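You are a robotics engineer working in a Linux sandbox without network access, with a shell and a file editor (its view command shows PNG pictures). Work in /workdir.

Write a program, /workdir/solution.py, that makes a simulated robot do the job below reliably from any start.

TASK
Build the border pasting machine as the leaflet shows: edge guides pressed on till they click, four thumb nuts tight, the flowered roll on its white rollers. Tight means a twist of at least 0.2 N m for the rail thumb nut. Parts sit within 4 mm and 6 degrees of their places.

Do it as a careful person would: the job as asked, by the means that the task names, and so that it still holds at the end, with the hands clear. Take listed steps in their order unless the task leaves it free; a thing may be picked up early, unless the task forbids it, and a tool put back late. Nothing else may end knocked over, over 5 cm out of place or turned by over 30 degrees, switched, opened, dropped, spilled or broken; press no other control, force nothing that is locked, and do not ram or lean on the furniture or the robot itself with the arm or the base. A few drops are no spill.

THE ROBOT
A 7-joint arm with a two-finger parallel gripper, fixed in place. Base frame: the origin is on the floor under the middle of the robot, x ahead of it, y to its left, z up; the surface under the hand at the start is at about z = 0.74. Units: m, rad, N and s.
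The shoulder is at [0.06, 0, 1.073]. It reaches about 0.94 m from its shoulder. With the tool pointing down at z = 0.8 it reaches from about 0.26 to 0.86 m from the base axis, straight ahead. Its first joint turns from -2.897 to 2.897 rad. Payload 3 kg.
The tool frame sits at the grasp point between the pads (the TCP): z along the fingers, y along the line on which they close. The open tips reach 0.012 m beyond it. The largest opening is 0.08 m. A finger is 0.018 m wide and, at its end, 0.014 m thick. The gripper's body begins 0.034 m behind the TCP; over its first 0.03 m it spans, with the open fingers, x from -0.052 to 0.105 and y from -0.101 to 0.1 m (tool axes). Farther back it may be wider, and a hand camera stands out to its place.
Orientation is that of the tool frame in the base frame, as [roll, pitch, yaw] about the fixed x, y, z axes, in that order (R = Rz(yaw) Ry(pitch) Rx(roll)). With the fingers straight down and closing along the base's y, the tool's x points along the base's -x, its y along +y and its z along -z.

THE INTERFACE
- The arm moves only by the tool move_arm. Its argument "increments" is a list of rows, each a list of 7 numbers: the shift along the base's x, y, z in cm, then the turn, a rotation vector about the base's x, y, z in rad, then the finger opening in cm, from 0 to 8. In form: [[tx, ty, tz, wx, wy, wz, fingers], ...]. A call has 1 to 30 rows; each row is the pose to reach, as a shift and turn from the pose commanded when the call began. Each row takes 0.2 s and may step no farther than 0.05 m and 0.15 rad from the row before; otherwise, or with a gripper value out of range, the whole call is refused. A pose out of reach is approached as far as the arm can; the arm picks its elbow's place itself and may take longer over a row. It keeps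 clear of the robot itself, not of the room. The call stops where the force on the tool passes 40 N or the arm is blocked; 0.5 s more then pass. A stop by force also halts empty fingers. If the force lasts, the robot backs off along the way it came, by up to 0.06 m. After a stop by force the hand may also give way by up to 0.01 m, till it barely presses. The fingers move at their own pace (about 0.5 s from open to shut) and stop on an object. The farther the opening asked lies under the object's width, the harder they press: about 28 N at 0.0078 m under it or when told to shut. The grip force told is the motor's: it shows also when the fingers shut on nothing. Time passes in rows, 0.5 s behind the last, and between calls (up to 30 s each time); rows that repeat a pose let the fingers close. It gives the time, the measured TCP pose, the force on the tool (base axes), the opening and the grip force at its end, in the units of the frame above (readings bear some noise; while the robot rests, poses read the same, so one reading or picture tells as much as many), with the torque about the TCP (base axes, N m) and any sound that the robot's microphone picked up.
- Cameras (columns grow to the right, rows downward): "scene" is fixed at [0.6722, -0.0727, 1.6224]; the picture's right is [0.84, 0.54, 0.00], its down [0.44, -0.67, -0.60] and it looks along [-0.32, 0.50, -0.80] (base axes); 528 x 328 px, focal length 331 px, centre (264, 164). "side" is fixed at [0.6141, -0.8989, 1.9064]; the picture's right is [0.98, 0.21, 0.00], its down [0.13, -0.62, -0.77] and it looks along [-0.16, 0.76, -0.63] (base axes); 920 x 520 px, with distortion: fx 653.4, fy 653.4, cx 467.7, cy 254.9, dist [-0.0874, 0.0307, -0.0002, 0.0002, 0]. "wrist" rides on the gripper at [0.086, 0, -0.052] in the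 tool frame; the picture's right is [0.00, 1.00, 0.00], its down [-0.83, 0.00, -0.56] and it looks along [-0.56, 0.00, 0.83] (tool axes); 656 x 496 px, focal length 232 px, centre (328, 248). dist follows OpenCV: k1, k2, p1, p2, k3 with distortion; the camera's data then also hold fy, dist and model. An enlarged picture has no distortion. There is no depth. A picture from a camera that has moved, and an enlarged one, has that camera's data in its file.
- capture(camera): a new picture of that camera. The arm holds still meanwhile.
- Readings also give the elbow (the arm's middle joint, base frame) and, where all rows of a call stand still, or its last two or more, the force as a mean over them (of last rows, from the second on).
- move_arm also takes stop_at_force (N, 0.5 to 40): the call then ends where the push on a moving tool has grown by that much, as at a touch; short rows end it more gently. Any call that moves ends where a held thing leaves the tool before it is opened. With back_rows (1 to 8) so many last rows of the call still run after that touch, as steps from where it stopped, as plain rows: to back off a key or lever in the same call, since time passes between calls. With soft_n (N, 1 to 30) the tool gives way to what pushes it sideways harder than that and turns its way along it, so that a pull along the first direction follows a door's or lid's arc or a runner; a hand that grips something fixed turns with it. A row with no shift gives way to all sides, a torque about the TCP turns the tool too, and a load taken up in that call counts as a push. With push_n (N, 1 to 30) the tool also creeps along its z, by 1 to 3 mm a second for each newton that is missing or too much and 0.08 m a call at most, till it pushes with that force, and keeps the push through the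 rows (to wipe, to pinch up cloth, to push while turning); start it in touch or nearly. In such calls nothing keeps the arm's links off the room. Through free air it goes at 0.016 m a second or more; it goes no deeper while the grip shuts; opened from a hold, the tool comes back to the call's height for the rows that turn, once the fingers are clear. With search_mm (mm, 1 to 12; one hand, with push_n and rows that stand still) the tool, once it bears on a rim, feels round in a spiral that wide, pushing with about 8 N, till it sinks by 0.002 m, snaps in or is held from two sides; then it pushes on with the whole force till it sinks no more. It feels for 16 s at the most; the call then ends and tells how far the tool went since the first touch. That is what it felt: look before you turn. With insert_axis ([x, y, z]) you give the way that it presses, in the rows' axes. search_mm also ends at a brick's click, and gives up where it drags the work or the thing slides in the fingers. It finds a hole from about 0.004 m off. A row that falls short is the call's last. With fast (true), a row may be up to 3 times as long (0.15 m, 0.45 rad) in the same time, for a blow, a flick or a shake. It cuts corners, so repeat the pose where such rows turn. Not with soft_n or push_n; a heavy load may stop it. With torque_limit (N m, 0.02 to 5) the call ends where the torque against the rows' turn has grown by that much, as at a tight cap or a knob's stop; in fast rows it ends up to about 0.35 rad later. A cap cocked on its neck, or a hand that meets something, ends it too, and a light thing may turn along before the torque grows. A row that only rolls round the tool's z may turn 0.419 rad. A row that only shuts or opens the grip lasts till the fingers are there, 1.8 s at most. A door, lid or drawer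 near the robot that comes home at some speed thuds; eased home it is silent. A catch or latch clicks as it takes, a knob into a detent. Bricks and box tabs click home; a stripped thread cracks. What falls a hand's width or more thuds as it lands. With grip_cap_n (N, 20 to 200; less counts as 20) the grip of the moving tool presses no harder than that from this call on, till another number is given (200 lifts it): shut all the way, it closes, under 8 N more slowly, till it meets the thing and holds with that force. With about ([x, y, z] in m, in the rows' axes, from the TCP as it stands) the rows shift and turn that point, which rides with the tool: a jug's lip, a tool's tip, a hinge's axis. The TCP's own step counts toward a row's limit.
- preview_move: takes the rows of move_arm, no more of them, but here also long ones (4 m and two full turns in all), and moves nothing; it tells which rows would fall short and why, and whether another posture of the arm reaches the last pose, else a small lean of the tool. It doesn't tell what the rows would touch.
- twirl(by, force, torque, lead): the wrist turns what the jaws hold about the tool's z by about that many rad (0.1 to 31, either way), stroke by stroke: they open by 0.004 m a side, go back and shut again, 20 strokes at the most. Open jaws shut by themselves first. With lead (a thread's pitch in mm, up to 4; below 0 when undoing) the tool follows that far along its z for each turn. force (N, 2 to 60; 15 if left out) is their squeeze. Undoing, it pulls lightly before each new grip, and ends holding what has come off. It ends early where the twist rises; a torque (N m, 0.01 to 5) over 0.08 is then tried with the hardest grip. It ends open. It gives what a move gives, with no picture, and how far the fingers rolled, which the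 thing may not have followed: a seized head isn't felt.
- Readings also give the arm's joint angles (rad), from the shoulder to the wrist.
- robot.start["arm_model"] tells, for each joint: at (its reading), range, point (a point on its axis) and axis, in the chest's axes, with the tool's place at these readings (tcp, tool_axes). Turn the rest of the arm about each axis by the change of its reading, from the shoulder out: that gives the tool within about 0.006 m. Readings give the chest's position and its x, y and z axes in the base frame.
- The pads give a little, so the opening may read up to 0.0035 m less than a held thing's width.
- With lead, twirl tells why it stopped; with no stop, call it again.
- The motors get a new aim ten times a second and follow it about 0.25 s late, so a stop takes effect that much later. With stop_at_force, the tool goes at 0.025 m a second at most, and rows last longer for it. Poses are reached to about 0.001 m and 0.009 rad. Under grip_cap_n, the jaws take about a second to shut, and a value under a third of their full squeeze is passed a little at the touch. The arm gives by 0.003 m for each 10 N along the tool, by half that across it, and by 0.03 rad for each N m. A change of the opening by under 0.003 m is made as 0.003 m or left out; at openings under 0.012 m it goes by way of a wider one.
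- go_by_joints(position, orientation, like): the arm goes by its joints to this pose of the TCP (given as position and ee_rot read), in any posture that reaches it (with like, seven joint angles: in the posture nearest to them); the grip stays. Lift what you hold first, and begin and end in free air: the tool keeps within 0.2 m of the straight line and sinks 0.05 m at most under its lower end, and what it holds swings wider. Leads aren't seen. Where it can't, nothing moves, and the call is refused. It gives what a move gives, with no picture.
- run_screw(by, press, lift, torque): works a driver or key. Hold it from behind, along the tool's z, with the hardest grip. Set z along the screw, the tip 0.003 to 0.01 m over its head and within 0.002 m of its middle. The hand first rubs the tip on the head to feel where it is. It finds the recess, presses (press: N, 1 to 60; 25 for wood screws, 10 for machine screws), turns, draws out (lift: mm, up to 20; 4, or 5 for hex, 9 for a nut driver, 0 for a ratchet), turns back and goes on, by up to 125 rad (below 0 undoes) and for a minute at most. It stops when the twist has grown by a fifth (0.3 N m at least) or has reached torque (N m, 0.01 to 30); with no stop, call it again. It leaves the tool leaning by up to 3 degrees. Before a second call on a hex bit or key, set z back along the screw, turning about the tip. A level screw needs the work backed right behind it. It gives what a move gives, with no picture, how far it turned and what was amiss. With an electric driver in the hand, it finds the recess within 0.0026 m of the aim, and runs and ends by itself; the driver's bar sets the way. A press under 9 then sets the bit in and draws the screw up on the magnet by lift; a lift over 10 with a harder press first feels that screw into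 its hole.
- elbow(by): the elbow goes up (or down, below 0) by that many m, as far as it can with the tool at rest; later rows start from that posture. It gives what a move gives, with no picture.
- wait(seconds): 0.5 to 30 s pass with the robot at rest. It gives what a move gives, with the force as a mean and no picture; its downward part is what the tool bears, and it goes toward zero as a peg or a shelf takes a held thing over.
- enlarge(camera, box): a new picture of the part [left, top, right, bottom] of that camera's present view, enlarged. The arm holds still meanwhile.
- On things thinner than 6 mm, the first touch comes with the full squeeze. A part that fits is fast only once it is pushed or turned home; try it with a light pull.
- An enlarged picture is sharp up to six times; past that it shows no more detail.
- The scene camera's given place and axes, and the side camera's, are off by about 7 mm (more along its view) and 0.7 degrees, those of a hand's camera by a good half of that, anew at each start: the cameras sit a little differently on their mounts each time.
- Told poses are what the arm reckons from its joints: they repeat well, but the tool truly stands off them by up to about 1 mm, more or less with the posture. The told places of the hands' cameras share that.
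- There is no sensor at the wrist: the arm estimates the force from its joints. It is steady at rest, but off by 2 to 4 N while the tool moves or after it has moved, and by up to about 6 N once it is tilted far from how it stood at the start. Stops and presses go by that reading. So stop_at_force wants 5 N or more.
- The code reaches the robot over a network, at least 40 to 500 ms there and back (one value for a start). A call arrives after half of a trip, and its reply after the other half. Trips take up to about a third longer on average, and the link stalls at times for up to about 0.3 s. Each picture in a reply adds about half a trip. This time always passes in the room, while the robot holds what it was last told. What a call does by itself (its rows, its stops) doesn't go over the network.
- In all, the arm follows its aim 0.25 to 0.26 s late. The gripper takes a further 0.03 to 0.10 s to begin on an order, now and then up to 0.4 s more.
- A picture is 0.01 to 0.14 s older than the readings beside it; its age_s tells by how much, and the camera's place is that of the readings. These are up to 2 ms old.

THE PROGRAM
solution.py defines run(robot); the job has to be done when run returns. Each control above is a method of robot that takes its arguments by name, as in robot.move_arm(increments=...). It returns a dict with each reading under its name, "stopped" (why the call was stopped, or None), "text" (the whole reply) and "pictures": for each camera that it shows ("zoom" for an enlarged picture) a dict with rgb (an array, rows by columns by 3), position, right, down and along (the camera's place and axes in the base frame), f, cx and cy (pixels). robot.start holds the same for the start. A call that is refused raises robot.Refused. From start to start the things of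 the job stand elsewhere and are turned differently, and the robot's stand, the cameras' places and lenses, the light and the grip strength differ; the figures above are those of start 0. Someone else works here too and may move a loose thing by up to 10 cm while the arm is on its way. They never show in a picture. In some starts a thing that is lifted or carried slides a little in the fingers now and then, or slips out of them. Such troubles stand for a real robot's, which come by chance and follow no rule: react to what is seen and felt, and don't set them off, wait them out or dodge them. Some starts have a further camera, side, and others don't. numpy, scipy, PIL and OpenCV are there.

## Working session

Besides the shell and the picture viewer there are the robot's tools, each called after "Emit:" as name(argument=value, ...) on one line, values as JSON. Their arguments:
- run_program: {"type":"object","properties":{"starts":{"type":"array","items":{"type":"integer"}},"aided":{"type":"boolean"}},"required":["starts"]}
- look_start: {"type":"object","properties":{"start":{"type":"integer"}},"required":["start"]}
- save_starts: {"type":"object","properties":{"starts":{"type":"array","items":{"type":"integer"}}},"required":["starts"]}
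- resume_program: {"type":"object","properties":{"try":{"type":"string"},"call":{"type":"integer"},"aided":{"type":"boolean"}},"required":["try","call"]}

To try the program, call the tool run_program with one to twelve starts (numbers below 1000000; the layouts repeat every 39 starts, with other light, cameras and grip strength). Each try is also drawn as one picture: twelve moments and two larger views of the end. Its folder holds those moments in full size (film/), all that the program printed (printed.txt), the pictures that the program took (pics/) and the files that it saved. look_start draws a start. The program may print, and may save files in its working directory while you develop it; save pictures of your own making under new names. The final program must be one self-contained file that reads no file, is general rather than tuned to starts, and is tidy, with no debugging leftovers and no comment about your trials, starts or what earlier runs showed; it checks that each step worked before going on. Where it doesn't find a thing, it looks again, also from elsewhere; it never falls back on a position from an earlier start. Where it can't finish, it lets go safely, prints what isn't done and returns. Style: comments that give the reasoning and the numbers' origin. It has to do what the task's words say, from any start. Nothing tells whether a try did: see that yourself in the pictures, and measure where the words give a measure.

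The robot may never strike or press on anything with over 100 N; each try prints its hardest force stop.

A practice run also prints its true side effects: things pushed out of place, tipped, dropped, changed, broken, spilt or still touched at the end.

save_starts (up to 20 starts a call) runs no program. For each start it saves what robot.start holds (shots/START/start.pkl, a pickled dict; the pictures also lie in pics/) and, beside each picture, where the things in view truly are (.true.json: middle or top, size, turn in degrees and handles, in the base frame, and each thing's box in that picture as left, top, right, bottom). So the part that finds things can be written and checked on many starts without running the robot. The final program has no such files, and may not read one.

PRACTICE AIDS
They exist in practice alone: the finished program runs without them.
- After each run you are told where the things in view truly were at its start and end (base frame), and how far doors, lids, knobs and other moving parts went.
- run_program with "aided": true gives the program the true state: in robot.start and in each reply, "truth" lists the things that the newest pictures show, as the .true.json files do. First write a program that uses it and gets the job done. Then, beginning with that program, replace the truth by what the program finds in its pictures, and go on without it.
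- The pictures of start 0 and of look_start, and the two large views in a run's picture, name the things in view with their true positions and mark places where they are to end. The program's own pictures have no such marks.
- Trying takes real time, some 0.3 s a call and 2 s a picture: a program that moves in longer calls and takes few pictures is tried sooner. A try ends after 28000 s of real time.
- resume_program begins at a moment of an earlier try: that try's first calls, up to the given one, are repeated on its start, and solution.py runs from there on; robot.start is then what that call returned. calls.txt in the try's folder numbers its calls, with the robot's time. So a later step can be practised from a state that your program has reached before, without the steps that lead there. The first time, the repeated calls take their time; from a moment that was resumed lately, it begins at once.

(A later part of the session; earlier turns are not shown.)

Emit:
resume_program(try="039_start192", call=995)

```text
start 192: the program ran to its end; ended at 2588 s after 157 calls; force stops 0; side effects: none; picture: runs/040_start192/film.png
truly, at the start (base frame, m): pasting machine frame middle [0.265, 0.377, 0.789], turned 134.0 degrees; ribbed paste roller middle [0.001, 0.667, 0.776], turned -47.0 degrees; press roller middle [0.041, 0.625, 0.764], turned -47.0 degrees; idler roller middle [0.074, 0.59, 0.762], turned -47.0 degrees; idler roller middle [0.105, 0.557, 0.762], turned -47.0 degrees; wiper bar middle [0.138, 0.522, 0.764], turned -47.0 degrees; flowered border roll middle [0.133, 0.739, 0.773], turned -47.0 degrees; paste trough middle [0.591, 0.281, 0.76], turned -140.0 degrees; keeper rail middle [0.467, 0.166, 0.76], turned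 -50.0 degrees; keeper rail middle [0.5, 0.193, 0.76], turned -50.0 degrees; edge guide middle [0.154, 0.49, 0.752], turned -19.0 degrees; edge guide middle [0.087, 0.785, 0.755], turned 133.0 degrees; rail thumb nut middle [0.337, 0.194, 0.751], turned -155.0 degrees; rail thumb nut middle [0.621, 0.152, 0.755], turned -173.0 degrees; rail thumb nut middle [0.464, 0.306, 0.755], turned -134.0 degrees; rail thumb nut middle [0.446, 0.088, 0.755], turned 88.0 degrees
truly, at the end (base frame, m): pasting machine frame middle [0.263, 0.375, 0.789], turned 134.0 degrees; ribbed paste roller middle [0.229, 0.411, 0.783], turned 134.0 degrees; press roller middle [0.247, 0.392, 0.803], turned 134.0 degrees; idler roller middle [0.325, 0.312, 0.79], turned 134.0 degrees; idler roller middle [0.295, 0.342, 0.79], turned -46.0 degrees; wiper bar middle [0.211, 0.43, 0.798], turned -46.0 degrees; flowered border roll middle [0.31, 0.327, 0.815], turned -46.0 degrees; paste trough middle [0.227, 0.412, 0.763], turned -46.0 degrees; keeper rail middle [0.314, 0.423, 0.819], turned -46.0 degrees; keeper rail middle [0.213, 0.327, 0.819], turned -46.0 degrees; edge guide middle [0.236, 0.327, 0.802], turned 10.0 degrees; edge guide middle [0.312, 0.4, 0.802], turned 15.0 degrees; rail thumb nut middle [0.132, 0.41, 0.83], turned -68.0 degrees; rail thumb nut middle [0.394, 0.34, 0.83], turned -122.0 degrees; rail thumb nut middle [0.293, 0.243, 0.83], turned -132.0 degrees; rail thumb nut middle [0.233, 0.507, 0.83], turned 169.0 degrees
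The end
```

```bash
cd /workdir && ls && wc -l src/*.py && cat build.py
```

```text
a.txt
b.txt
base.py
boards0.npy
body.py
build.py
core.py
dbg.py
dev.py
devplan.py
devrun.py
digest.py
e1.py
e2.py
e3.py
e4.py
he0.npy
offline.py
pics
runs
runview.py
shots
solution.py
src
src_bak5
src_bak6
src_bak7
src_bak8
src_bak9
start0
sub.py
t_192.py
t_40.py
t_52.py
t_64.py
t_64b.py
t_67.py
t_71.py
t_72.py
t_75.py
t_75b.py
t_a.py
t_ba.py
t_bench.py
t_board.py
t_board2.py
t_cal.py
t_cal2.py
t_cloth.py
t_cmp.py
t_col.py
t_dbg.py
t_det.py
t_fit.py
t_geom.py
t_grip.py
t_grip2.py
t_gs.py
t_lim.py
t_mk.py
t_pad.py
t_plan.py
t_reach.py
t_roll.py
t_scene.py
t_sh.py
t_small.py
t_stats.py
t_studs.py
t_top.py
t_truth.py
t_w.py
t_why.py
t_world.py
tools_montage.py
v
x_log.py
x_nut.py
x_run.py
x_survey.py
x_try.py
x_wrap.py
   100 src/00_head.py
   145 src/10_shapes.py
   127 src/15_kit.py
    37 src/18_colour.py
   185 src/20_vision.py
    74 src/25_search.py
   214 src/28_kinds.py
   172 src/30_arm.py
    91 src/35_camera.py
   156 src/40_bench.py
   237 src/45_stock.py
   262 src/50_plan.py
   226 src/60_handle.py
   280 src/70_job.py
  2306 total
import glob,sys
src=''.join(open(f).read() for f in sorted(glob.glob('/workdir/src/*.py')))
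open('/workdir/core.py','w').write(src)
extra=''.join('\n\n'+open(f).read() for f in sys.argv[1:])
open('/workdir/solution.py','w').write(src+extra)
```

```bash
cd /workdir && ls runs | tail -30 && wc runs/040_start192/log.txt && cat runs/040_start192/printed.txt | tail -30
```

```text
031_start114
032_start59
033_start59
034_start59
035_start153
035_start79
035_start89
035_start90
035_start93
035_start97
036_start60
036_start61
036_start65
036_start66
036_start67
036_start68
037_start110
037_start69
037_start70
037_start72
037_start74
037_start76
038_start74
039_start109
039_start128
039_start155
039_start192
039_start81
039_start87
040_start192
  50  695 4426 runs/040_start192/log.txt
The end
```

```bash
cd /workdir && cat runs/040_start192/log.txt | cut -c1-220; cat x_run.py; cat x_log.py
```

```text
   fit recognise brass pic7 n=2 q=0.77 d=[-0.1, 0.0, 0.1] r=[-0.2, 0.1, 0.6]
== step 13 thumb nut from call 7
thumb nut g2.0 [4.8 x-1 y-30 o37] [0.8 x0 y50 o33] halt1 daring 0.0 call 7 4s at [508.0, 362.0, 754.0]
   fit check_part brass pic10 n=1 q=0.71 d=[-0.3, -0.1, 0.2] r=[0.3, -0.8, 0.0]
   fit check_part brass pic13 n=2 q=0.80 d=[0.4, -0.4, 0.9] r=[0.3, -1.0, 0.0]
   board [-1.4, -1.2, -0.1]
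   grip pic18 q=0.73 d=[-0.0, -0.2, 0.2] r=[0.1, -0.5, -0.1] w=24.5 learn
   grip pic21 q=0.89 d=[0.0, 0.0, -0.0] r=[0.0, -0.1, -0.0] w=24.5 imprint
   grip pic24 q=0.73 d=[-0.3, -0.0, 0.9] r=[-0.1, 3.2, 0.1] w=24.5 imprint
   lowered [-0.6, -0.1, 0.0] F [1.1, -1.7, 0.8]
   #27 move_arm rows=5 {'fast': True} t=2258 z=765.4 F=[0.5, -0.4, -2.1] w=57.6 q3=-0.09  
   grip pic32 q=0.61 d=[-2.7, -0.5, 1.4] r=[0.1, -0.0, 0.2] w=24.2 learn
   grip pic35 q=0.67 d=[-3.5, -0.4, 2.0] r=[0.0, -0.5, 0.1] w=24.2 model
   grip pic38 q=0.67 d=[0.3, -0.0, -0.3] r=[0.1, -1.5, 0.2] w=24.2 model
   lowered [0.1, 0.2, 0.1] F [-0.9, -0.5, 3.0]
   fit recognise brass pic48 n=2 q=0.79 d=[0.1, -0.0, -0.0] r=[0.4, 0.0, 5.5]
thumb nut g1.0 [0.0 x0 y0 o37] [0.0 x0 y0 o33] seat daring 0.0 call 48 0s at [532.0, 332.0, 755.0]
   fit check_part brass pic51 n=1 q=0.76 d=[0.0, 0.0, -0.6] r=[-0.0, 0.0, -0.0]
   fit check_part brass pic54 n=2 q=0.78 d=[0.0, -0.1, -0.0] r=[-0.0, -0.0, 0.0]
   board [-0.7, -0.1, 0.1]
   grip pic59 q=0.82 d=[0.2, -0.0, -0.1] r=[0.2, 0.3, -0.0] w=25.2 learn
   grip pic62 q=0.92 d=[0.0, -0.0, -0.0] r=[-0.0, -0.0, 0.0] w=25.2 imprint
   fit fit_frame green pic65 n=1 q=0.85 d=[0.3, -0.7, -0.0] r=[-0.0, -0.0, -0.1]
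   fit fit_frame green pic68 n=2 q=0.85 d=[0.2, -0.9, -0.0] r=[-0.0, -0.0, -0.1]
   grip pic70 q=0.90 d=[-0.1, -0.0, 0.0] r=[0.0, 0.0, -0.0] w=25.2 imprint
   #72 move_arm rows=15 {'stop_at_force': 7.0} t=2332 z=845.3 F=[1.1, -1.4, 0.2] w=25.2 q3=0.43 stopped in row 12: the force on the tool changed by as much as was asked; the commanded po 
   lowered [-0.2, -0.1, 6.5] F [1.1, -1.4, 0.2]
   #74 twirl rows=0 {'by': 31, 'lead': 1.0, 'torque': 0.25} t=2395 z=842.1 F=[1.3, -0.9, -1.2] w=39.1 q3=0.37  ['mean force: [1.36, -0.94, -1.23]', 'fingers rolled: 18.675', 'strokes: 7']
   #75 twirl rows=0 {'by': 31, 'lead': 1.0, 'torque': 0.25} t=2454 z=838.9 F=[0.5, -1.3, -1.5] w=39.8 q3=0.39  ['mean force: [0.45, -1.31, -1.61]', 'fingers rolled: 15.708', 'strokes: 6']
   #76 twirl rows=0 {'by': 31, 'lead': 1.0, 'torque': 0.25} t=2487 z=838.1 F=[1.9, -2.1, -0.3] w=38.9 q3=0.92 the twist at the wrist rose to the torque asked for ['mean force: [1.97, -2.16, -0.31]', 'fingers rolled: 3.47
   tighten 0.39 idle [-0.21, 0.03] sd [0.07, 0.09] Mz [-0.05, 0.09, 0.03, 0.11, 0.33, 0.47, 0.39, 0.34, 0.46, 0.35, 0.42, 0.3, 0.19, 0.28, 0.26, 0.2, 0.11, 0.23, 0.19, 0.46, 0.31, 0.38, 0.45, 0.32, 0.4, 0.37, 0.45, 0.39]
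   fit fit_frame green pic121 n=2 q=0.89 d=[0.0, 0.1, 0.0] r=[0.0, -0.0, 0.4]
   fit check_seat brass pic121 n=2 q=0.90 d=[-0.2, 0.4, -0.4] r=[-0.2, 0.1, -0.0]
== step 14 flowered roll from call 121
flowered roll g0.0 [0.2 x0 y0 o62] [0.1 x0 y0 o58] seat daring 0.0 call 121 0s at [133.0, 739.0, 774.0]
   #122 elbow rows=0 {'by': 0.3} t=2534 z=929.7 F=[-0.8, -0.1, -2.3] w=39.1 q3=0.97  
   fit check_part white pic125 n=1 q=0.90 d=[0.0, 0.0, -0.2] r=[-0.3, 0.4, -0.0]
   fit check_part white pic128 n=2 q=0.92 d=[-0.1, 0.0, -0.3] r=[-0.0, 0.0, -0.1]
   board [-0.5, -3.2, 0.0]
   grip pic133 q=0.88 d=[0.4, -0.5, 0.4] r=[0.0, -0.1, 0.1] w=49.2 learn
   grip pic136 q=0.91 d=[0.0, -0.0, -0.0] r=[-0.0, -0.0, 0.0] w=49.2 imprint
   fit fit_frame green pic139 n=1 q=0.85 d=[-0.4, 0.3, 0.0] r=[0.0, -0.0, 0.1]
   #140 elbow rows=0 {'by': 0.3} t=2562 z=895.2 F=[0.0, -0.1, -1.2] w=49.0 q3=1.09  
   fit fit_frame green pic143 n=2 q=0.87 d=[-0.7, -0.1, 0.0] r=[0.0, -0.0, -0.1]
   grip pic145 q=0.85 d=[0.2, -0.0, 1.5] r=[0.0, 0.1, -0.1] w=49.0 imprint
   lowered [-0.1, -0.1, 0.2] F [1.7, -1.0, 0.2]
   #150 elbow rows=0 {'by': 0.3} t=2576 z=844.8 F=[0.4, -0.6, -1.4] w=58.1 q3=0.40  
   fit fit_frame green pic156 n=2 q=0.84 d=[-0.1, 0.4, 0.0] r=[0.0, -0.0, 0.0]
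   fit check_seat white pic156 n=2 q=0.89 d=[0.3, 0.1, 0.5] r=[0.1, -0.1, -0.0]
The end
_choose = Job.choose
def choose(self, kind, seat):
    t = time.time(); part, m = _choose(self, kind, seat)
    kind = part.kind; print(kind.name, 'g%.1f' % m.grip.cost if m.grip else 'shove: ' + str(r1((m.put.tool - m.pick.tool)[:2, 3], 0)), desc(m.pick), desc(m.put), ('halt%d' % (kind.halts.index(m.halt) if m.halt in kind.halts else 9)) if m.halt else 'seat', 'daring', self.daring, 'call', LOG['n'], '%.0fs' % (time.time() - t), 'at', r1(part.pose[:3, 3], 0))
    return part, m
Job.choose = choose
_build_in = Job.build_in
def build_in(self, kind, seat):
    i = [k for k, s in enumerate(STEPS) if s[1] is seat][0]
    if i: dump(self, f'w_{i}.pkl'); print(f'== step {i} {kind.name} from call', LOG['n'])
    try: _build_in(self, kind, seat)
    except Exception:
        import traceback; print(traceback.format_exc()[-1500:]); dump(self, 'w_end.pkl'); raise
Job.build_in = build_in
_take_stock = Survey.take_stock
def take_stock(self):
    _take_stock(self); dump(self, 'w_stock.pkl'); print('== step 0 trough from call', LOG['n'])
    print('   stock', {k.name: self.missing(k) for k in KINDS if self.missing(k)}, 'boards', len(self.boards), 'fixtures', len(self.fixtures), 'mount', r1(difference(self.camera.mount, np.eye(4)) * [1, 1, 1, 57.3, 57.3, 57.3]))
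Survey.take_stock = take_stock
_way_nearer = Job.way_nearer
def way_nearer(self):
    s = _way_nearer(self); r = self.distance_out(apply(self.frame, STUDS)).max()
    if r > FARTHEST: print('draw: r %.0f' % r, s if s is None else r1(s), 'call', LOG['n'])
    return s
Job.way_nearer = way_nearer
_lower = Fitter.lower
def lower(self, goal, early=0.0):
    try: _lower(self, goal, early)
    finally: print('   lowered', r1(difference(self.arm.tool, goal @ self.load.held.tool)[:3]), 'F', r1(self.arm.force))
Fitter.lower = lower
_run = run
def run(robot):
    spy = Spy(robot); spy.Refused = robot.Refused; t = time.time()
    _run(spy); print('calls', LOG['n'], 'real %.0f s' % (time.time() - t))
# ---- development only
import pickle, time, sys
LOG = {'n': 0, 'truth': {}, 'quiet': False, 'tools': {}}
import builtins
def print(*a, **k):
    line = ' '.join(map(str, a))
    with open('log.txt', 'a') as f: f.write(line + '\n')
    if line.startswith(('The ', 'Stopped', 'calls')): builtins.print(line[:200])
def r1(v, n=1): return np.round(np.asarray(v, float), n).tolist()
KEYS = ('time', 'position', 'ee_rot', 'contact', 'moment', 'gripper', 'finger_', 'joint', 'elbow', 'chest')
class Spy:
    def __init__(self, robot): self.robot, self.start = robot, robot.start
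    def __getattr__(self, name):
        def call(**k):
            r = getattr(self.robot, name)(**k); LOG['n'] += 1
            for t in r.get('truth', ()): LOG['truth'][(t['name'], tuple(np.round(t['centre'], 2)))] = t
            if name == 'enlarge':
                LOG['pic'] = LOG['n']; LOG['tools'][LOG['n']] = LOG['last']; pickle.dump(LOG['tools'], open('tools.pkl', 'wb'))
            if 'position' in r: LOG['last'] = (r['position'], r['ee_rot'], r['gripper_width'])
            if name == 'enlarge': pass
            elif 'position' in r and name != 'wait':
                opts = {a: b for a, b in k.items() if a != 'increments'}
                if set(opts) - {'stop_at_force'} or r['stopped'] or 'heard' in r['text']:
                    print(f"   #{LOG['n']} {name} rows={len(k.get('increments', ()))} {opts} t={r['time']:.0f} z={r['position'][2]*1000:.1f} F={r1(r['contact_force'])} w={r['gripper_width']*1000:.1f} q3={r['joint angles'][2]:.2f} {str(r['stopped'] or '')[:90]}", [l for l in r['text'].split('\n') if ':' not in l or l.startswith('heard') or name == 'twirl' and not l.startswith(KEYS)] or '')
            return r
        return call
_fit = fit
def fit(shape, colour, where, views, *a, **k):
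    w, q = _fit(shape, colour, where, views, *a, **k)
    caller = sys._getframe(1).f_code.co_name
    if caller not in ('<genexpr>', '<listcomp>', 'samples', 'take_stock', 'stand_frame', 'check_grip', 'follow_frame'):
        ax = k.get('axes', np.eye(3)); d = difference(w, where)
        print(f"   fit {caller} {colour} pic{LOG.get('pic')} n={len(views)} q={q:.2f} d={r1(d[:3] @ ax)} r={r1(d[3:] @ ax / DEG)}")
        if LOG.get('draw') and caller != 'recognise':
            for i, v in enumerate(views):
                im = np.clip(v.rgb, 0, 255).astype(np.uint8).copy(); e = Edges(v, shape, colour, w, 1.0, k.get('others', ()))
                for p in (e.pixels if e.count else ()): cv2.circle(im, (int((p[0]-.5)*16), int((p[1]-.5)*16)), 14, (255, 0, 255), -1, cv2.LINE_AA, 4)
                cv2.imwrite(f"fit_{LOG.get('pic'):04d}_{i}_{caller}.jpg", im[..., ::-1])
    return w, q
def desc(h):
    t, y = tilt_and_yaw(h.tool); l = h.tool[:3, :3].T @ t
    return '[%.1f x%d y%d o%d]' % (h.cost, round(l[0] / DEG), round(l[1] / DEG), h.opening)
def dump(b, name):
    shapes = {id(s): n for n, s in dict(BENCH_SLAB=BENCH_SLAB, LEAFLET=LEAFLET, ROLLER_BOARD=ROLLER_BOARD, RAIL_BOARD=RAIL_BOARD).items()}
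    pickle.dump(dict(n=LOG['n'], frame=b.frame, top=b.top, mount=b.camera.mount, seat=b.camera.seat, balance=b.camera.balance, opening=b.arm.opening,
                     boards=[(shapes[id(s)], w) for s, w in b.boards.items()], fixtures=[(shapes.get(id(s)) or s.solids[0][0], w) for s, w in b.fixtures],
                     parts=[(KINDS.index(p.kind), p.pose, p.seat) for p in b.parts]), open(name, 'wb'))
def restore(b, st):
    b.frame, b.top = st['frame'], st['top']; b.camera.mount, b.camera.seat, b.camera.balance = st['mount'], st['seat'], st['balance']
    b.furniture = [(globals()[s], w) for s, w in st['fixtures'] if isinstance(s, str)]; b.heaps = [Shape().solid(s) for s, w in st['fixtures'] if not isinstance(s, str)]; b.parts = []; b.arm.opening = st['opening']
    b.boards = {globals()[s]: w for s, w in st['boards']}
    for k, w, seat in st['parts']:
        b.parts.append(Part(KINDS[k], w)); b.parts[-1].seat = seat

_check_grip = 0
_fit_load = Hands.fit_load
def fit_load(self, shape, view, slides, shift, turn):
    w, q = _fit_load(self, shape, view, slides, shift, turn); d = difference(inv(self.arm.tool) @ w, inv(self.load.held.tool))
    how = 'learn' if shift[0] == 1 else ('imprint' if isinstance(shape, Imprint) else 'model') + ('' if shift[2] == 2 else '-fixed')
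    print(f"   grip pic{LOG['pic']} q={q:.2f} d={r1(d[:3])} r={r1(d[3:] / DEG)} w={self.arm.width:.1f} {how}")
    return w, q
Hands.fit_load = fit_load
_fit_board = Survey.fit_board
def fit_board(self, board, guesses, views, **k):
    was = self.boards.get(board); _fit_board(self, board, guesses, views, **k)
    if was is not None and self.boards[board] is not was: print('   board', r1(difference(self.boards[board], was)[[0, 1, 5]] * [1, 1, 57.3]))
Survey.fit_board = fit_board
_picture = Camera.picture
def picture(self, points):
    LOG['view'] = _picture(self, points); return LOG['view']
Camera.picture = picture

def resume(robot, d, s, w, cls=None):
    class F: start = pickle.load(open(f'/workdir/shots/{s % 39}/start.pkl', 'rb'))
    b = (cls or Hands)(F); b.arm.robot = Spy(robot); b.arm.note(b.arm.robot.wait(seconds=0.5)); b.arm.aim = b.arm.tool
    restore(b, pickle.load(open(f'/workdir/runs/{d}/{w}', 'rb'))); return b
_tighten = Fitter.tighten
def tighten(self):
    seen, send = [], self.arm.send
    def spy(*a, **k): r = send(*a, **k); seen.append((self.arm.twist, difference(self.arm.tool, self.arm.aim)[5] / 0.03)); return r
    self.arm.send = spy
    try: t = _tighten(self)
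    finally: del self.arm.send
    seen = np.array(seen[-37:]); idle = seen[:7].mean(0)
    print('   tighten', round(t, 2), 'idle', r1(idle, 2), 'sd', r1(seen[:7].std(0), 2), 'Mz', r1(seen[8:-1, 0] - idle[0], 2), 'lag', r1(seen[8:-1, 1] - idle[1], 2)); return t
Fitter.tighten = tighten
```

```bash
cd /workdir && cat src/00*.py src/10*.py src/15*.py
```

```text
"""Builds the border pasting machine in the order of its leaflet.

Lengths are in mm and angles in rad; they are converted where the robot is called.
A pose is a 4 x 4 matrix from a thing's own axes to the base frame.
"""
import contextlib
import functools
import itertools

import cv2
import numpy as np
from scipy import ndimage
from scipy.optimize import least_squares
from scipy.spatial import ConvexHull
from scipy.spatial.transform import Rotation

X, Y, Z = np.eye(3)
DEG = np.pi / 180
BENCH = 740.0  # the bench's height, as given


class Trouble(Exception):
    """A step didn't work out."""


class Mislaid(Trouble):
    """A part isn't where it was thought to be."""

    def __init__(self, part, what):
        super().__init__(f'the {part.kind.name} {what}')
        self.part = part


# ---------------------------------------------------------------- poses

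def unit(v):
    v = np.asarray(v, float)
    return v / np.maximum(np.linalg.norm(v, axis=-1, keepdims=True), 1e-12)


def spin(rotvec):
    return Rotation.from_rotvec(np.asarray(rotvec, float)).as_matrix()


def pose(rot=None, at=(0, 0, 0)):
    out = np.eye(4)
    out[:3, 3] = at
    if rot is not None:
        out[:3, :3] = rot
    return out


def flat(x, y, z, yaw):
    return pose(spin(Z * yaw), (x, y, z))


def inv(t):
    return pose(t[:3, :3].T, -t[:3, :3].T @ t[:3, 3])


def apply(t, points):
    return np.asarray(points, float) @ t[:3, :3].T + t[:3, 3]


def shifted(t, by):
    return pose(t[:3, :3], t[:3, 3] + by)


def nudged(t, step):
    """The pose after a shift step[:3] and a turn step[3:] about its own origin, in base axes."""
    return pose(spin(step[3:]) @ t[:3, :3], t[:3, 3] + step[:3])


def difference(a, b):
    """The step that takes pose b to pose a."""
    return np.r_[a[:3, 3] - b[:3, 3], Rotation.from_matrix(a[:3, :3] @ b[:3, :3].T).as_rotvec()]


def heading(v):
    return np.arctan2(v[1], v[0])


def toward(yaw):
    return np.array([np.cos(yaw), np.sin(yaw), 0.0])


def wrap(angle):
    return (angle + np.pi) % (2 * np.pi) - np.pi


def angle_between(a, b):
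    return np.arccos(np.clip(unit(a) @ unit(b), -1, 1))


def swing(a, b):
    """The shortest turn that takes direction a to direction b."""
    axis = np.cross(a, b)
    if np.linalg.norm(axis) < 1e-9:
        axis = np.cross(a, X if abs(a[0]) < 0.9 else Y)
    return spin(unit(axis) * angle_between(a, b))


# ---------------------------------------------------------------- shapes

class Shape:
    """A rigid thing: the edges that pictures show of it, and convex solids that hide and block."""

    def __init__(self, spacing=2.0, keen=True):
        self.spacing = spacing
        self.keen = keen                  # blunt edges show only as a part of the outline
        self.edges = np.zeros((0, 4, 3))  # point, tangent and the normals of the two faces
        self.rods = []                    # cylinders, whose outline depends on the eye's place
        self.solids = []                  # corners and face planes
        self.bounds = np.zeros((0, 2, 3))  # the box round each solid

    def solid(self, corners):
        corners = np.asarray(corners, float)
        planes = ConvexHull(corners).equations
        _, first = np.unique(planes.round(3) + 0.0, axis=0, return_index=True)
        self.solids.append((corners, planes[first]))
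        self.bounds = np.concatenate([self.bounds, [[corners.min(0), corners.max(0)]]])
        return self

    def block(self, xs, ys, zs):
        return self.solid(list(itertools.product(xs, ys, zs)))

    def stations(self, a, b):
        count = max(1, round(np.linalg.norm(b - a) / self.spacing))
        return a + np.outer((np.arange(count) + 0.5) / count, b - a)

    def add_edges(self, points, tangent, face_a, face_b):
        rows = np.stack(np.broadcast_arrays(points, tangent, face_a, face_b), axis=1)
        self.edges = np.concatenate([self.edges, rows])

    def line(self, a, b, face_a, face_b):
        a, b = np.asarray(a, float), np.asarray(b, float)
        self.add_edges(self.stations(a, b), unit(b - a), face_a, face_b)

    def prism(self, outline, ends, axes=(X, Y, Z), closed=True):
        """Edges of an anticlockwise outline in the first two axes, drawn out along the third."""
        u, v, w = axes
        ring = np.array([p * u + q * v for p, q in outline])
        count = len(ring)
        steps = np.roll(ring, -1, axis=0) - ring
        normals = unit(np.cross(steps, np.cross(u, v)))
        for i in range(count if closed else count - 1):
            for end, side in zip(ends, (-w, w)):
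                self.line(ring[i] + end * w, ring[i] + steps[i] + end * w, normals[i], side)
            if (closed or i) and normals[i] @ normals[i - 1] < 0.8:  # gentler bends show no edge
                self.line(ring[i] + ends[0] * w, ring[i] + ends[1] * w, normals[i - 1], normals[i])
        return self

    def box(self, xs, ys, zs):
        self.prism([(xs[0], ys[0]), (xs[1], ys[0]), (xs[1], ys[1]), (xs[0], ys[1])], zs)
        return self.block(xs, ys, zs)

    @staticmethod
    def spokes(axis, count):
        turns = np.arange(count) * 2 * np.pi / count
        first = np.cross(axis, Y)
        return np.outer(np.cos(turns), first) + np.outer(np.sin(turns), np.cross(axis, first))

    def circle(self, centre, axis, radius, face_a, face_b):
        """A round edge; its faces' normals are given as (outward, along the axis)."""
        out = self.spokes(axis, max(16, round(2 * np.pi * radius / self.spacing)))
        self.add_edges(centre + radius * out, np.cross(axis, out),
                       face_a[0] * out + face_a[1] * axis, face_b[0] * out + face_b[1] * axis)
        return self

    def mouth(self, centre, facing, radius):
        return self.circle(np.asarray(centre, float), facing, radius, (0, 1), (0, 1))

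    def turned(self, profile, axis=Z, at=(0, 0, 0)):
        """A convex body of revolution from its (radius, station) profile."""
        profile, at = np.asarray(profile, float), np.asarray(at, float)
        steps = np.diff(profile, axis=0)
        faces = [(0, -1), *unit(np.c_[steps[:, 1], -steps[:, 0]]), (0, 1)]
        for i, (radius, station) in enumerate(profile):
            self.circle(at + station * axis, axis, radius, faces[i], faces[i + 1])
            if i and radius == profile[i - 1, 0]:
                middles = self.stations(at + profile[i - 1, 1] * axis, at + station * axis)
                self.rods.append((middles, axis, radius))
        widest = profile[profile[:, 0] == profile[:, 0].max()]
        ends = [(widest[0, 0], (widest[0, 1] + profile[0, 1]) / 2),
                (widest[0, 0], (widest[-1, 1] + profile[-1, 1]) / 2)]
        return self.solid(np.vstack([at + s * axis + r * self.spokes(axis, 16) for r, s in ends]))

    def outline(self, eye):
        """Points, tangents and outward directions (zero within the outline) of the edges that
        face an eye, all in the shape's own axes."""
        points, tangents, face_a, face_b = self.edges.transpose(1, 0, 2)
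        front_a = ((eye - points) * face_a).sum(1) > 0
        front_b = ((eye - points) * face_b).sum(1) > 0
        outward = (face_a + face_b) * (front_a != front_b)[:, None]
        found = [np.stack([points, tangents, outward], axis=1)[(front_a != front_b) | (front_a & self.keen)]]
        for middles, axis, radius in self.rods:
            across = eye - middles[0]
            across = across - axis * (across @ axis)
            if np.linalg.norm(across) > 1.2 * radius:
                for sign in (-1, 1):
                    out = spin(sign * axis * np.arccos(radius / np.linalg.norm(across))) @ unit(across)
                    found.append(np.stack(np.broadcast_arrays(middles + radius * out, axis, out), 1))
        return np.concatenate(found).transpose(1, 0, 2)

    def hides(self, eye, points, grow):
        """Which points lie behind the solids, grown by so much, as seen from the eye."""
        hidden = np.zeros(len(points), bool)
        rays = points - eye
        for _, planes in self.solids:
            room = grow - planes[:, :3] @ eye - planes[:, 3]
            rate = rays @ planes[:, :3].T
            cut = room / np.where(np.abs(rate) < 1e-9, 1e-9, rate)
            enter = np.where(rate < 0, cut, 0).max(1)
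            hidden |= enter < np.where(rate < 0, 1, cut).min(1).clip(max=1)
        return hidden

    def distance(self, points, most):
        """How far points lie outside the solids (too little near corners), up to `most`."""
        found, points = np.full(len(points), float(most)), np.ascontiguousarray(points.T)
        low, high = self.bounds[:, 0] - most, self.bounds[:, 1] + most
        near = np.flatnonzero(np.all((points > low.min(0)[:, None]) & (points < high.max(0)[:, None]), axis=0))
        if len(near):
            points = points[:, near]
            for i in np.flatnonzero(np.all((low < points.max(1)) & (high > points.min(1)), axis=1)):
                planes = self.solids[i][1]
                found[near] = np.minimum(found[near], (planes[:, :3] @ points + planes[:, 3:]).max(0))
        return found

    def skin(self, spacing):
        """Points on the solids' faces, about so far apart, and their corners."""
        points = []
        for corners, _ in self.solids:
            for a, b, c in corners[ConvexHull(corners).simplices]:
                count = int(2 * max(np.linalg.norm([b - a, c - a, c - b], axis=1)) / spacing) + 2
                u, v = np.array(np.triu_indices(count)) / (count - 1)
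                points.append(a + np.outer(v - u, b - a) + np.outer(u, c - a))
        points = np.vstack([corners for corners, _ in self.solids] + points)
        return points[np.unique((points / spacing).round(), axis=0, return_index=True)[1]]


def rounded(half_x, half_y, radius):
    """Anticlockwise outline of a rectangle with round corners."""
    return [((half_x - radius) * sx + radius * np.cos(a), (half_y - radius) * sy + radius * np.sin(a))
            for k, (sx, sy) in enumerate([(1, 1), (-1, 1), (-1, -1), (1, -1)])
            for a in (k + np.linspace(0, 1, 5)) * np.pi / 2]


# ---------------------------------------------------------------- the kit
# All sizes were measured on the parts, in close pictures from several sides.

WALL_IN, WALL_OUT, WALL_TOP, HALF_LENGTH, FLOOR = 65.0, 75.0, 75.0, 128.0, 10.0
SLOTS = [(-88.0, 9.0, 46.0), (-46.0, 9.0, 46.0), (23.5, 9.0, 59.0),  # middle, width, bottom
         (50.0, 9.0, 39.0), (76.0, 5.0, 45.0)]
BAR_X, BAR_TOP, PEG_Y, PEG_TOP = -16.0, 48.0, 53.0, 58.0
STUD_X, STUD_Y, STUD_TOP = 116.0, 70.0, 99.0
RIBS, RIB_TOP, CHAMFER = [(-5.0, -1.0), (105.0, 110.0)], 18.0, 2.0
BOARD_TOP = 8.0


def frame_shape():
    """Origin on the bench under its middle, x toward the trough's end."""
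    shape = Shape(3.0)
    comb = [(HALF_LENGTH, FLOOR), (HALF_LENGTH, WALL_TOP)]
    for x, width, bottom in reversed(SLOTS):
        near, far = x + width / 2, x - width / 2
        comb += [(near + CHAMFER, WALL_TOP), (near, WALL_TOP - CHAMFER), (near, bottom),
                 (far, bottom), (far, WALL_TOP - CHAMFER), (far - CHAMFER, WALL_TOP)]
    comb += [(-HALF_LENGTH, WALL_TOP), (-HALF_LENGTH, FLOOR)]
    teeth = [-HALF_LENGTH, *[x + s * w / 2 for x, w, _ in SLOTS for s in (-1, 1)], HALF_LENGTH]
    for side in (-1, 1):
        ys = sorted([side * WALL_IN, side * WALL_OUT])
        shape.prism(comb, ys, (X, Z, Y), closed=False)
        for a, b in zip(teeth[::2], teeth[1::2]):
            shape.solid([(x, y, z) for y in ys for x, z in [
                (a, FLOOR), (b, FLOOR), (a, WALL_TOP - CHAMFER), (b, WALL_TOP - CHAMFER),
                (a + CHAMFER, WALL_TOP), (b - CHAMFER, WALL_TOP)]])
        for x, width, bottom in SLOTS:
            shape.block((x - width / 2 - 1, x + width / 2 + 1), ys, (FLOOR, bottom))
        shape.turned([(3, BAR_TOP), (3, PEG_TOP - 0.7), (2.3, PEG_TOP)], Z, (BAR_X, side * PEG_Y, 0))
        for end in (-1, 1):
            shape.turned([(3, WALL_TOP), (3, STUD_TOP - 1.2), (2, STUD_TOP)], Z,
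                         (end * STUD_X, side * STUD_Y, 0))
    inside = (-WALL_IN, WALL_IN)
    shape.block((-HALF_LENGTH, HALF_LENGTH), (-80, 80), (0, FLOOR))
    shape.block((BAR_X - 10, BAR_X + 10), inside, (BAR_TOP - 8, BAR_TOP))
    for side in (-1, 1):
        for x, z in ((BAR_X + 10 * side, BAR_TOP), (HALF_LENGTH * side, FLOOR)):
            shape.line((x, -WALL_IN, z), (x, WALL_IN, z), Z, X * side)
    for xs in RIBS:
        shape.block(xs, inside, (FLOOR, RIB_TOP))
    return shape


def barrel(radius, half, chamfer=1.0):
    return [(radius - chamfer, -half), (radius, chamfer - half),
            (radius, half - chamfer), (radius - chamfer, half)]


def roller_shape(radius, half, collar=None):
    shape = Shape(1.5).turned(barrel(radius, half), X).turned(barrel(4, 76, 0.7), X)
    return shape.turned(barrel(6, collar), X) if collar else shape


def roll_shape():
    shape = Shape().turned([(25, -45), (25, 45)], X)
    for x in (-42.3, -35.8, 35.8, 42.3):  # the edges of its dark bands
        shape.circle(x * X, X, 25, (1, 0), (1, 0))
    return shape.mouth(45 * X, X, 8.9).mouth(-45 * X, -X, 8.9)


def wiper_shape():
    shape = Shape(1.5).box((-76.3, 76.3), (-1.9, 1.9), (-13, 13))
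    return shape.box((76.3, 79.3), (-5, 5), (-13, 13)).box((-79.3, -76.3), (-5, 5), (-13, 13))


def rail_shape():
    shape = Shape(1.0).box((-HALF_LENGTH, HALF_LENGTH), (-8, 8), (-4, 4))
    for x, up in itertools.product((-STUD_X, STUD_X), (-1, 1)):
        shape.mouth((x, 0, 4 * up), Z * up, 4.0)
    return shape


def trough_shape():
    """x along its long side, z toward its open top. Only its rim shows well, and that, being
    bevelled, a little small."""
    shape = Shape(keen=False)
    for ring, side in [(rounded(62.6, 50.6, 7.4), -1), (rounded(59.95, 47.95, 4.75), 1)]:
        ring = np.c_[ring, np.full(len(ring), 12.35)]
        for a, b in zip(ring, np.roll(ring, -1, axis=0)):
            shape.line(a, b, Z, side * unit(np.cross(Z, b - a)))
    shape.block((-60, 60), (-48, 48), (-12.5, -9.5))
    for side in (-1, 1):
        shape.block((-57, 57), (48 * side, 51 * side), (-12.5, 12.5))
        shape.block((60 * side, 63 * side), (-45, 45), (-12.5, 12.5))
    return shape


def guide_shape():
    """z from the end with the hole to the shut, chamfered end; a groove runs round it."""
    shape = Shape(0.6).turned([(7.5, -14), (7.5, -3)])
    return shape.turned([(5.5, -3), (7.5, -1), (7.5, 12), (5.5, 14)]).mouth(-14 * Z, -Z, 3.4)


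def nut_shape():
    """z from the hub, which goes down, to the top of the fluted head."""
    shape = Shape(0.6).turned([(7.7, -7), (7.7, -3)]).turned([(12.75, -3), (12.75, 7)])
    return shape.mouth(7 * Z, Z, 3.3).mouth(-7 * Z, -Z, 3.3)


def board_shape(rests):
    """A parts board with its rests: (x, y, half width, half length, top)."""
    shape = Shape(1.5, keen=False).box((-130, 130), (-140, 140), (0, BOARD_TOP))
    for x, y, half_x, half_y, top in rests:
        shape.block((x - half_x, x + half_x), (y - half_y, y + half_y), (0, top))
    return shape


def leaflet_shape():
    """A sheet that leans back along y, on a prop."""
    shape, corners = Shape(4.0), np.array([(-210, -96.5, 0), (210, -96.5, 0), (210, 96.5, 265), (-210, 96.5, 265)])
    face = unit(np.cross(X, corners[2] - corners[1]))
    for a, b in zip(corners, np.roll(corners, -1, axis=0)):
        shape.line(a, b, face, 0.01 * unit(np.cross(b - a, face)) - face)
    return shape.solid([*corners, (-210, 96.5, 0), (210, 96.5, 0)])


FRAME, LEAFLET = frame_shape(), leaflet_shape()
CRADLES = [(-99, 40), (-40.5, 28), (7, 26), (53.5, 26), (101.5, 22)]  # x and top; y is -56 +- 70
ROLLER_BOARD = board_shape([(x, y, 11.5, 5.5, top) for x, top in CRADLES for y in (-126, 14)]
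                           + [(-60, 89, 22, 40, 16), (31, 65, 3, 3, 18), (89, 65, 3, 3, 18)])
RAIL_BOARD = board_shape([(x, -45, 5, 38, 16) for x in (-78, 78)])
BENCH_SLAB = Shape().block((-2000, 2000), (-2000, 2000), (0, BENCH))
```

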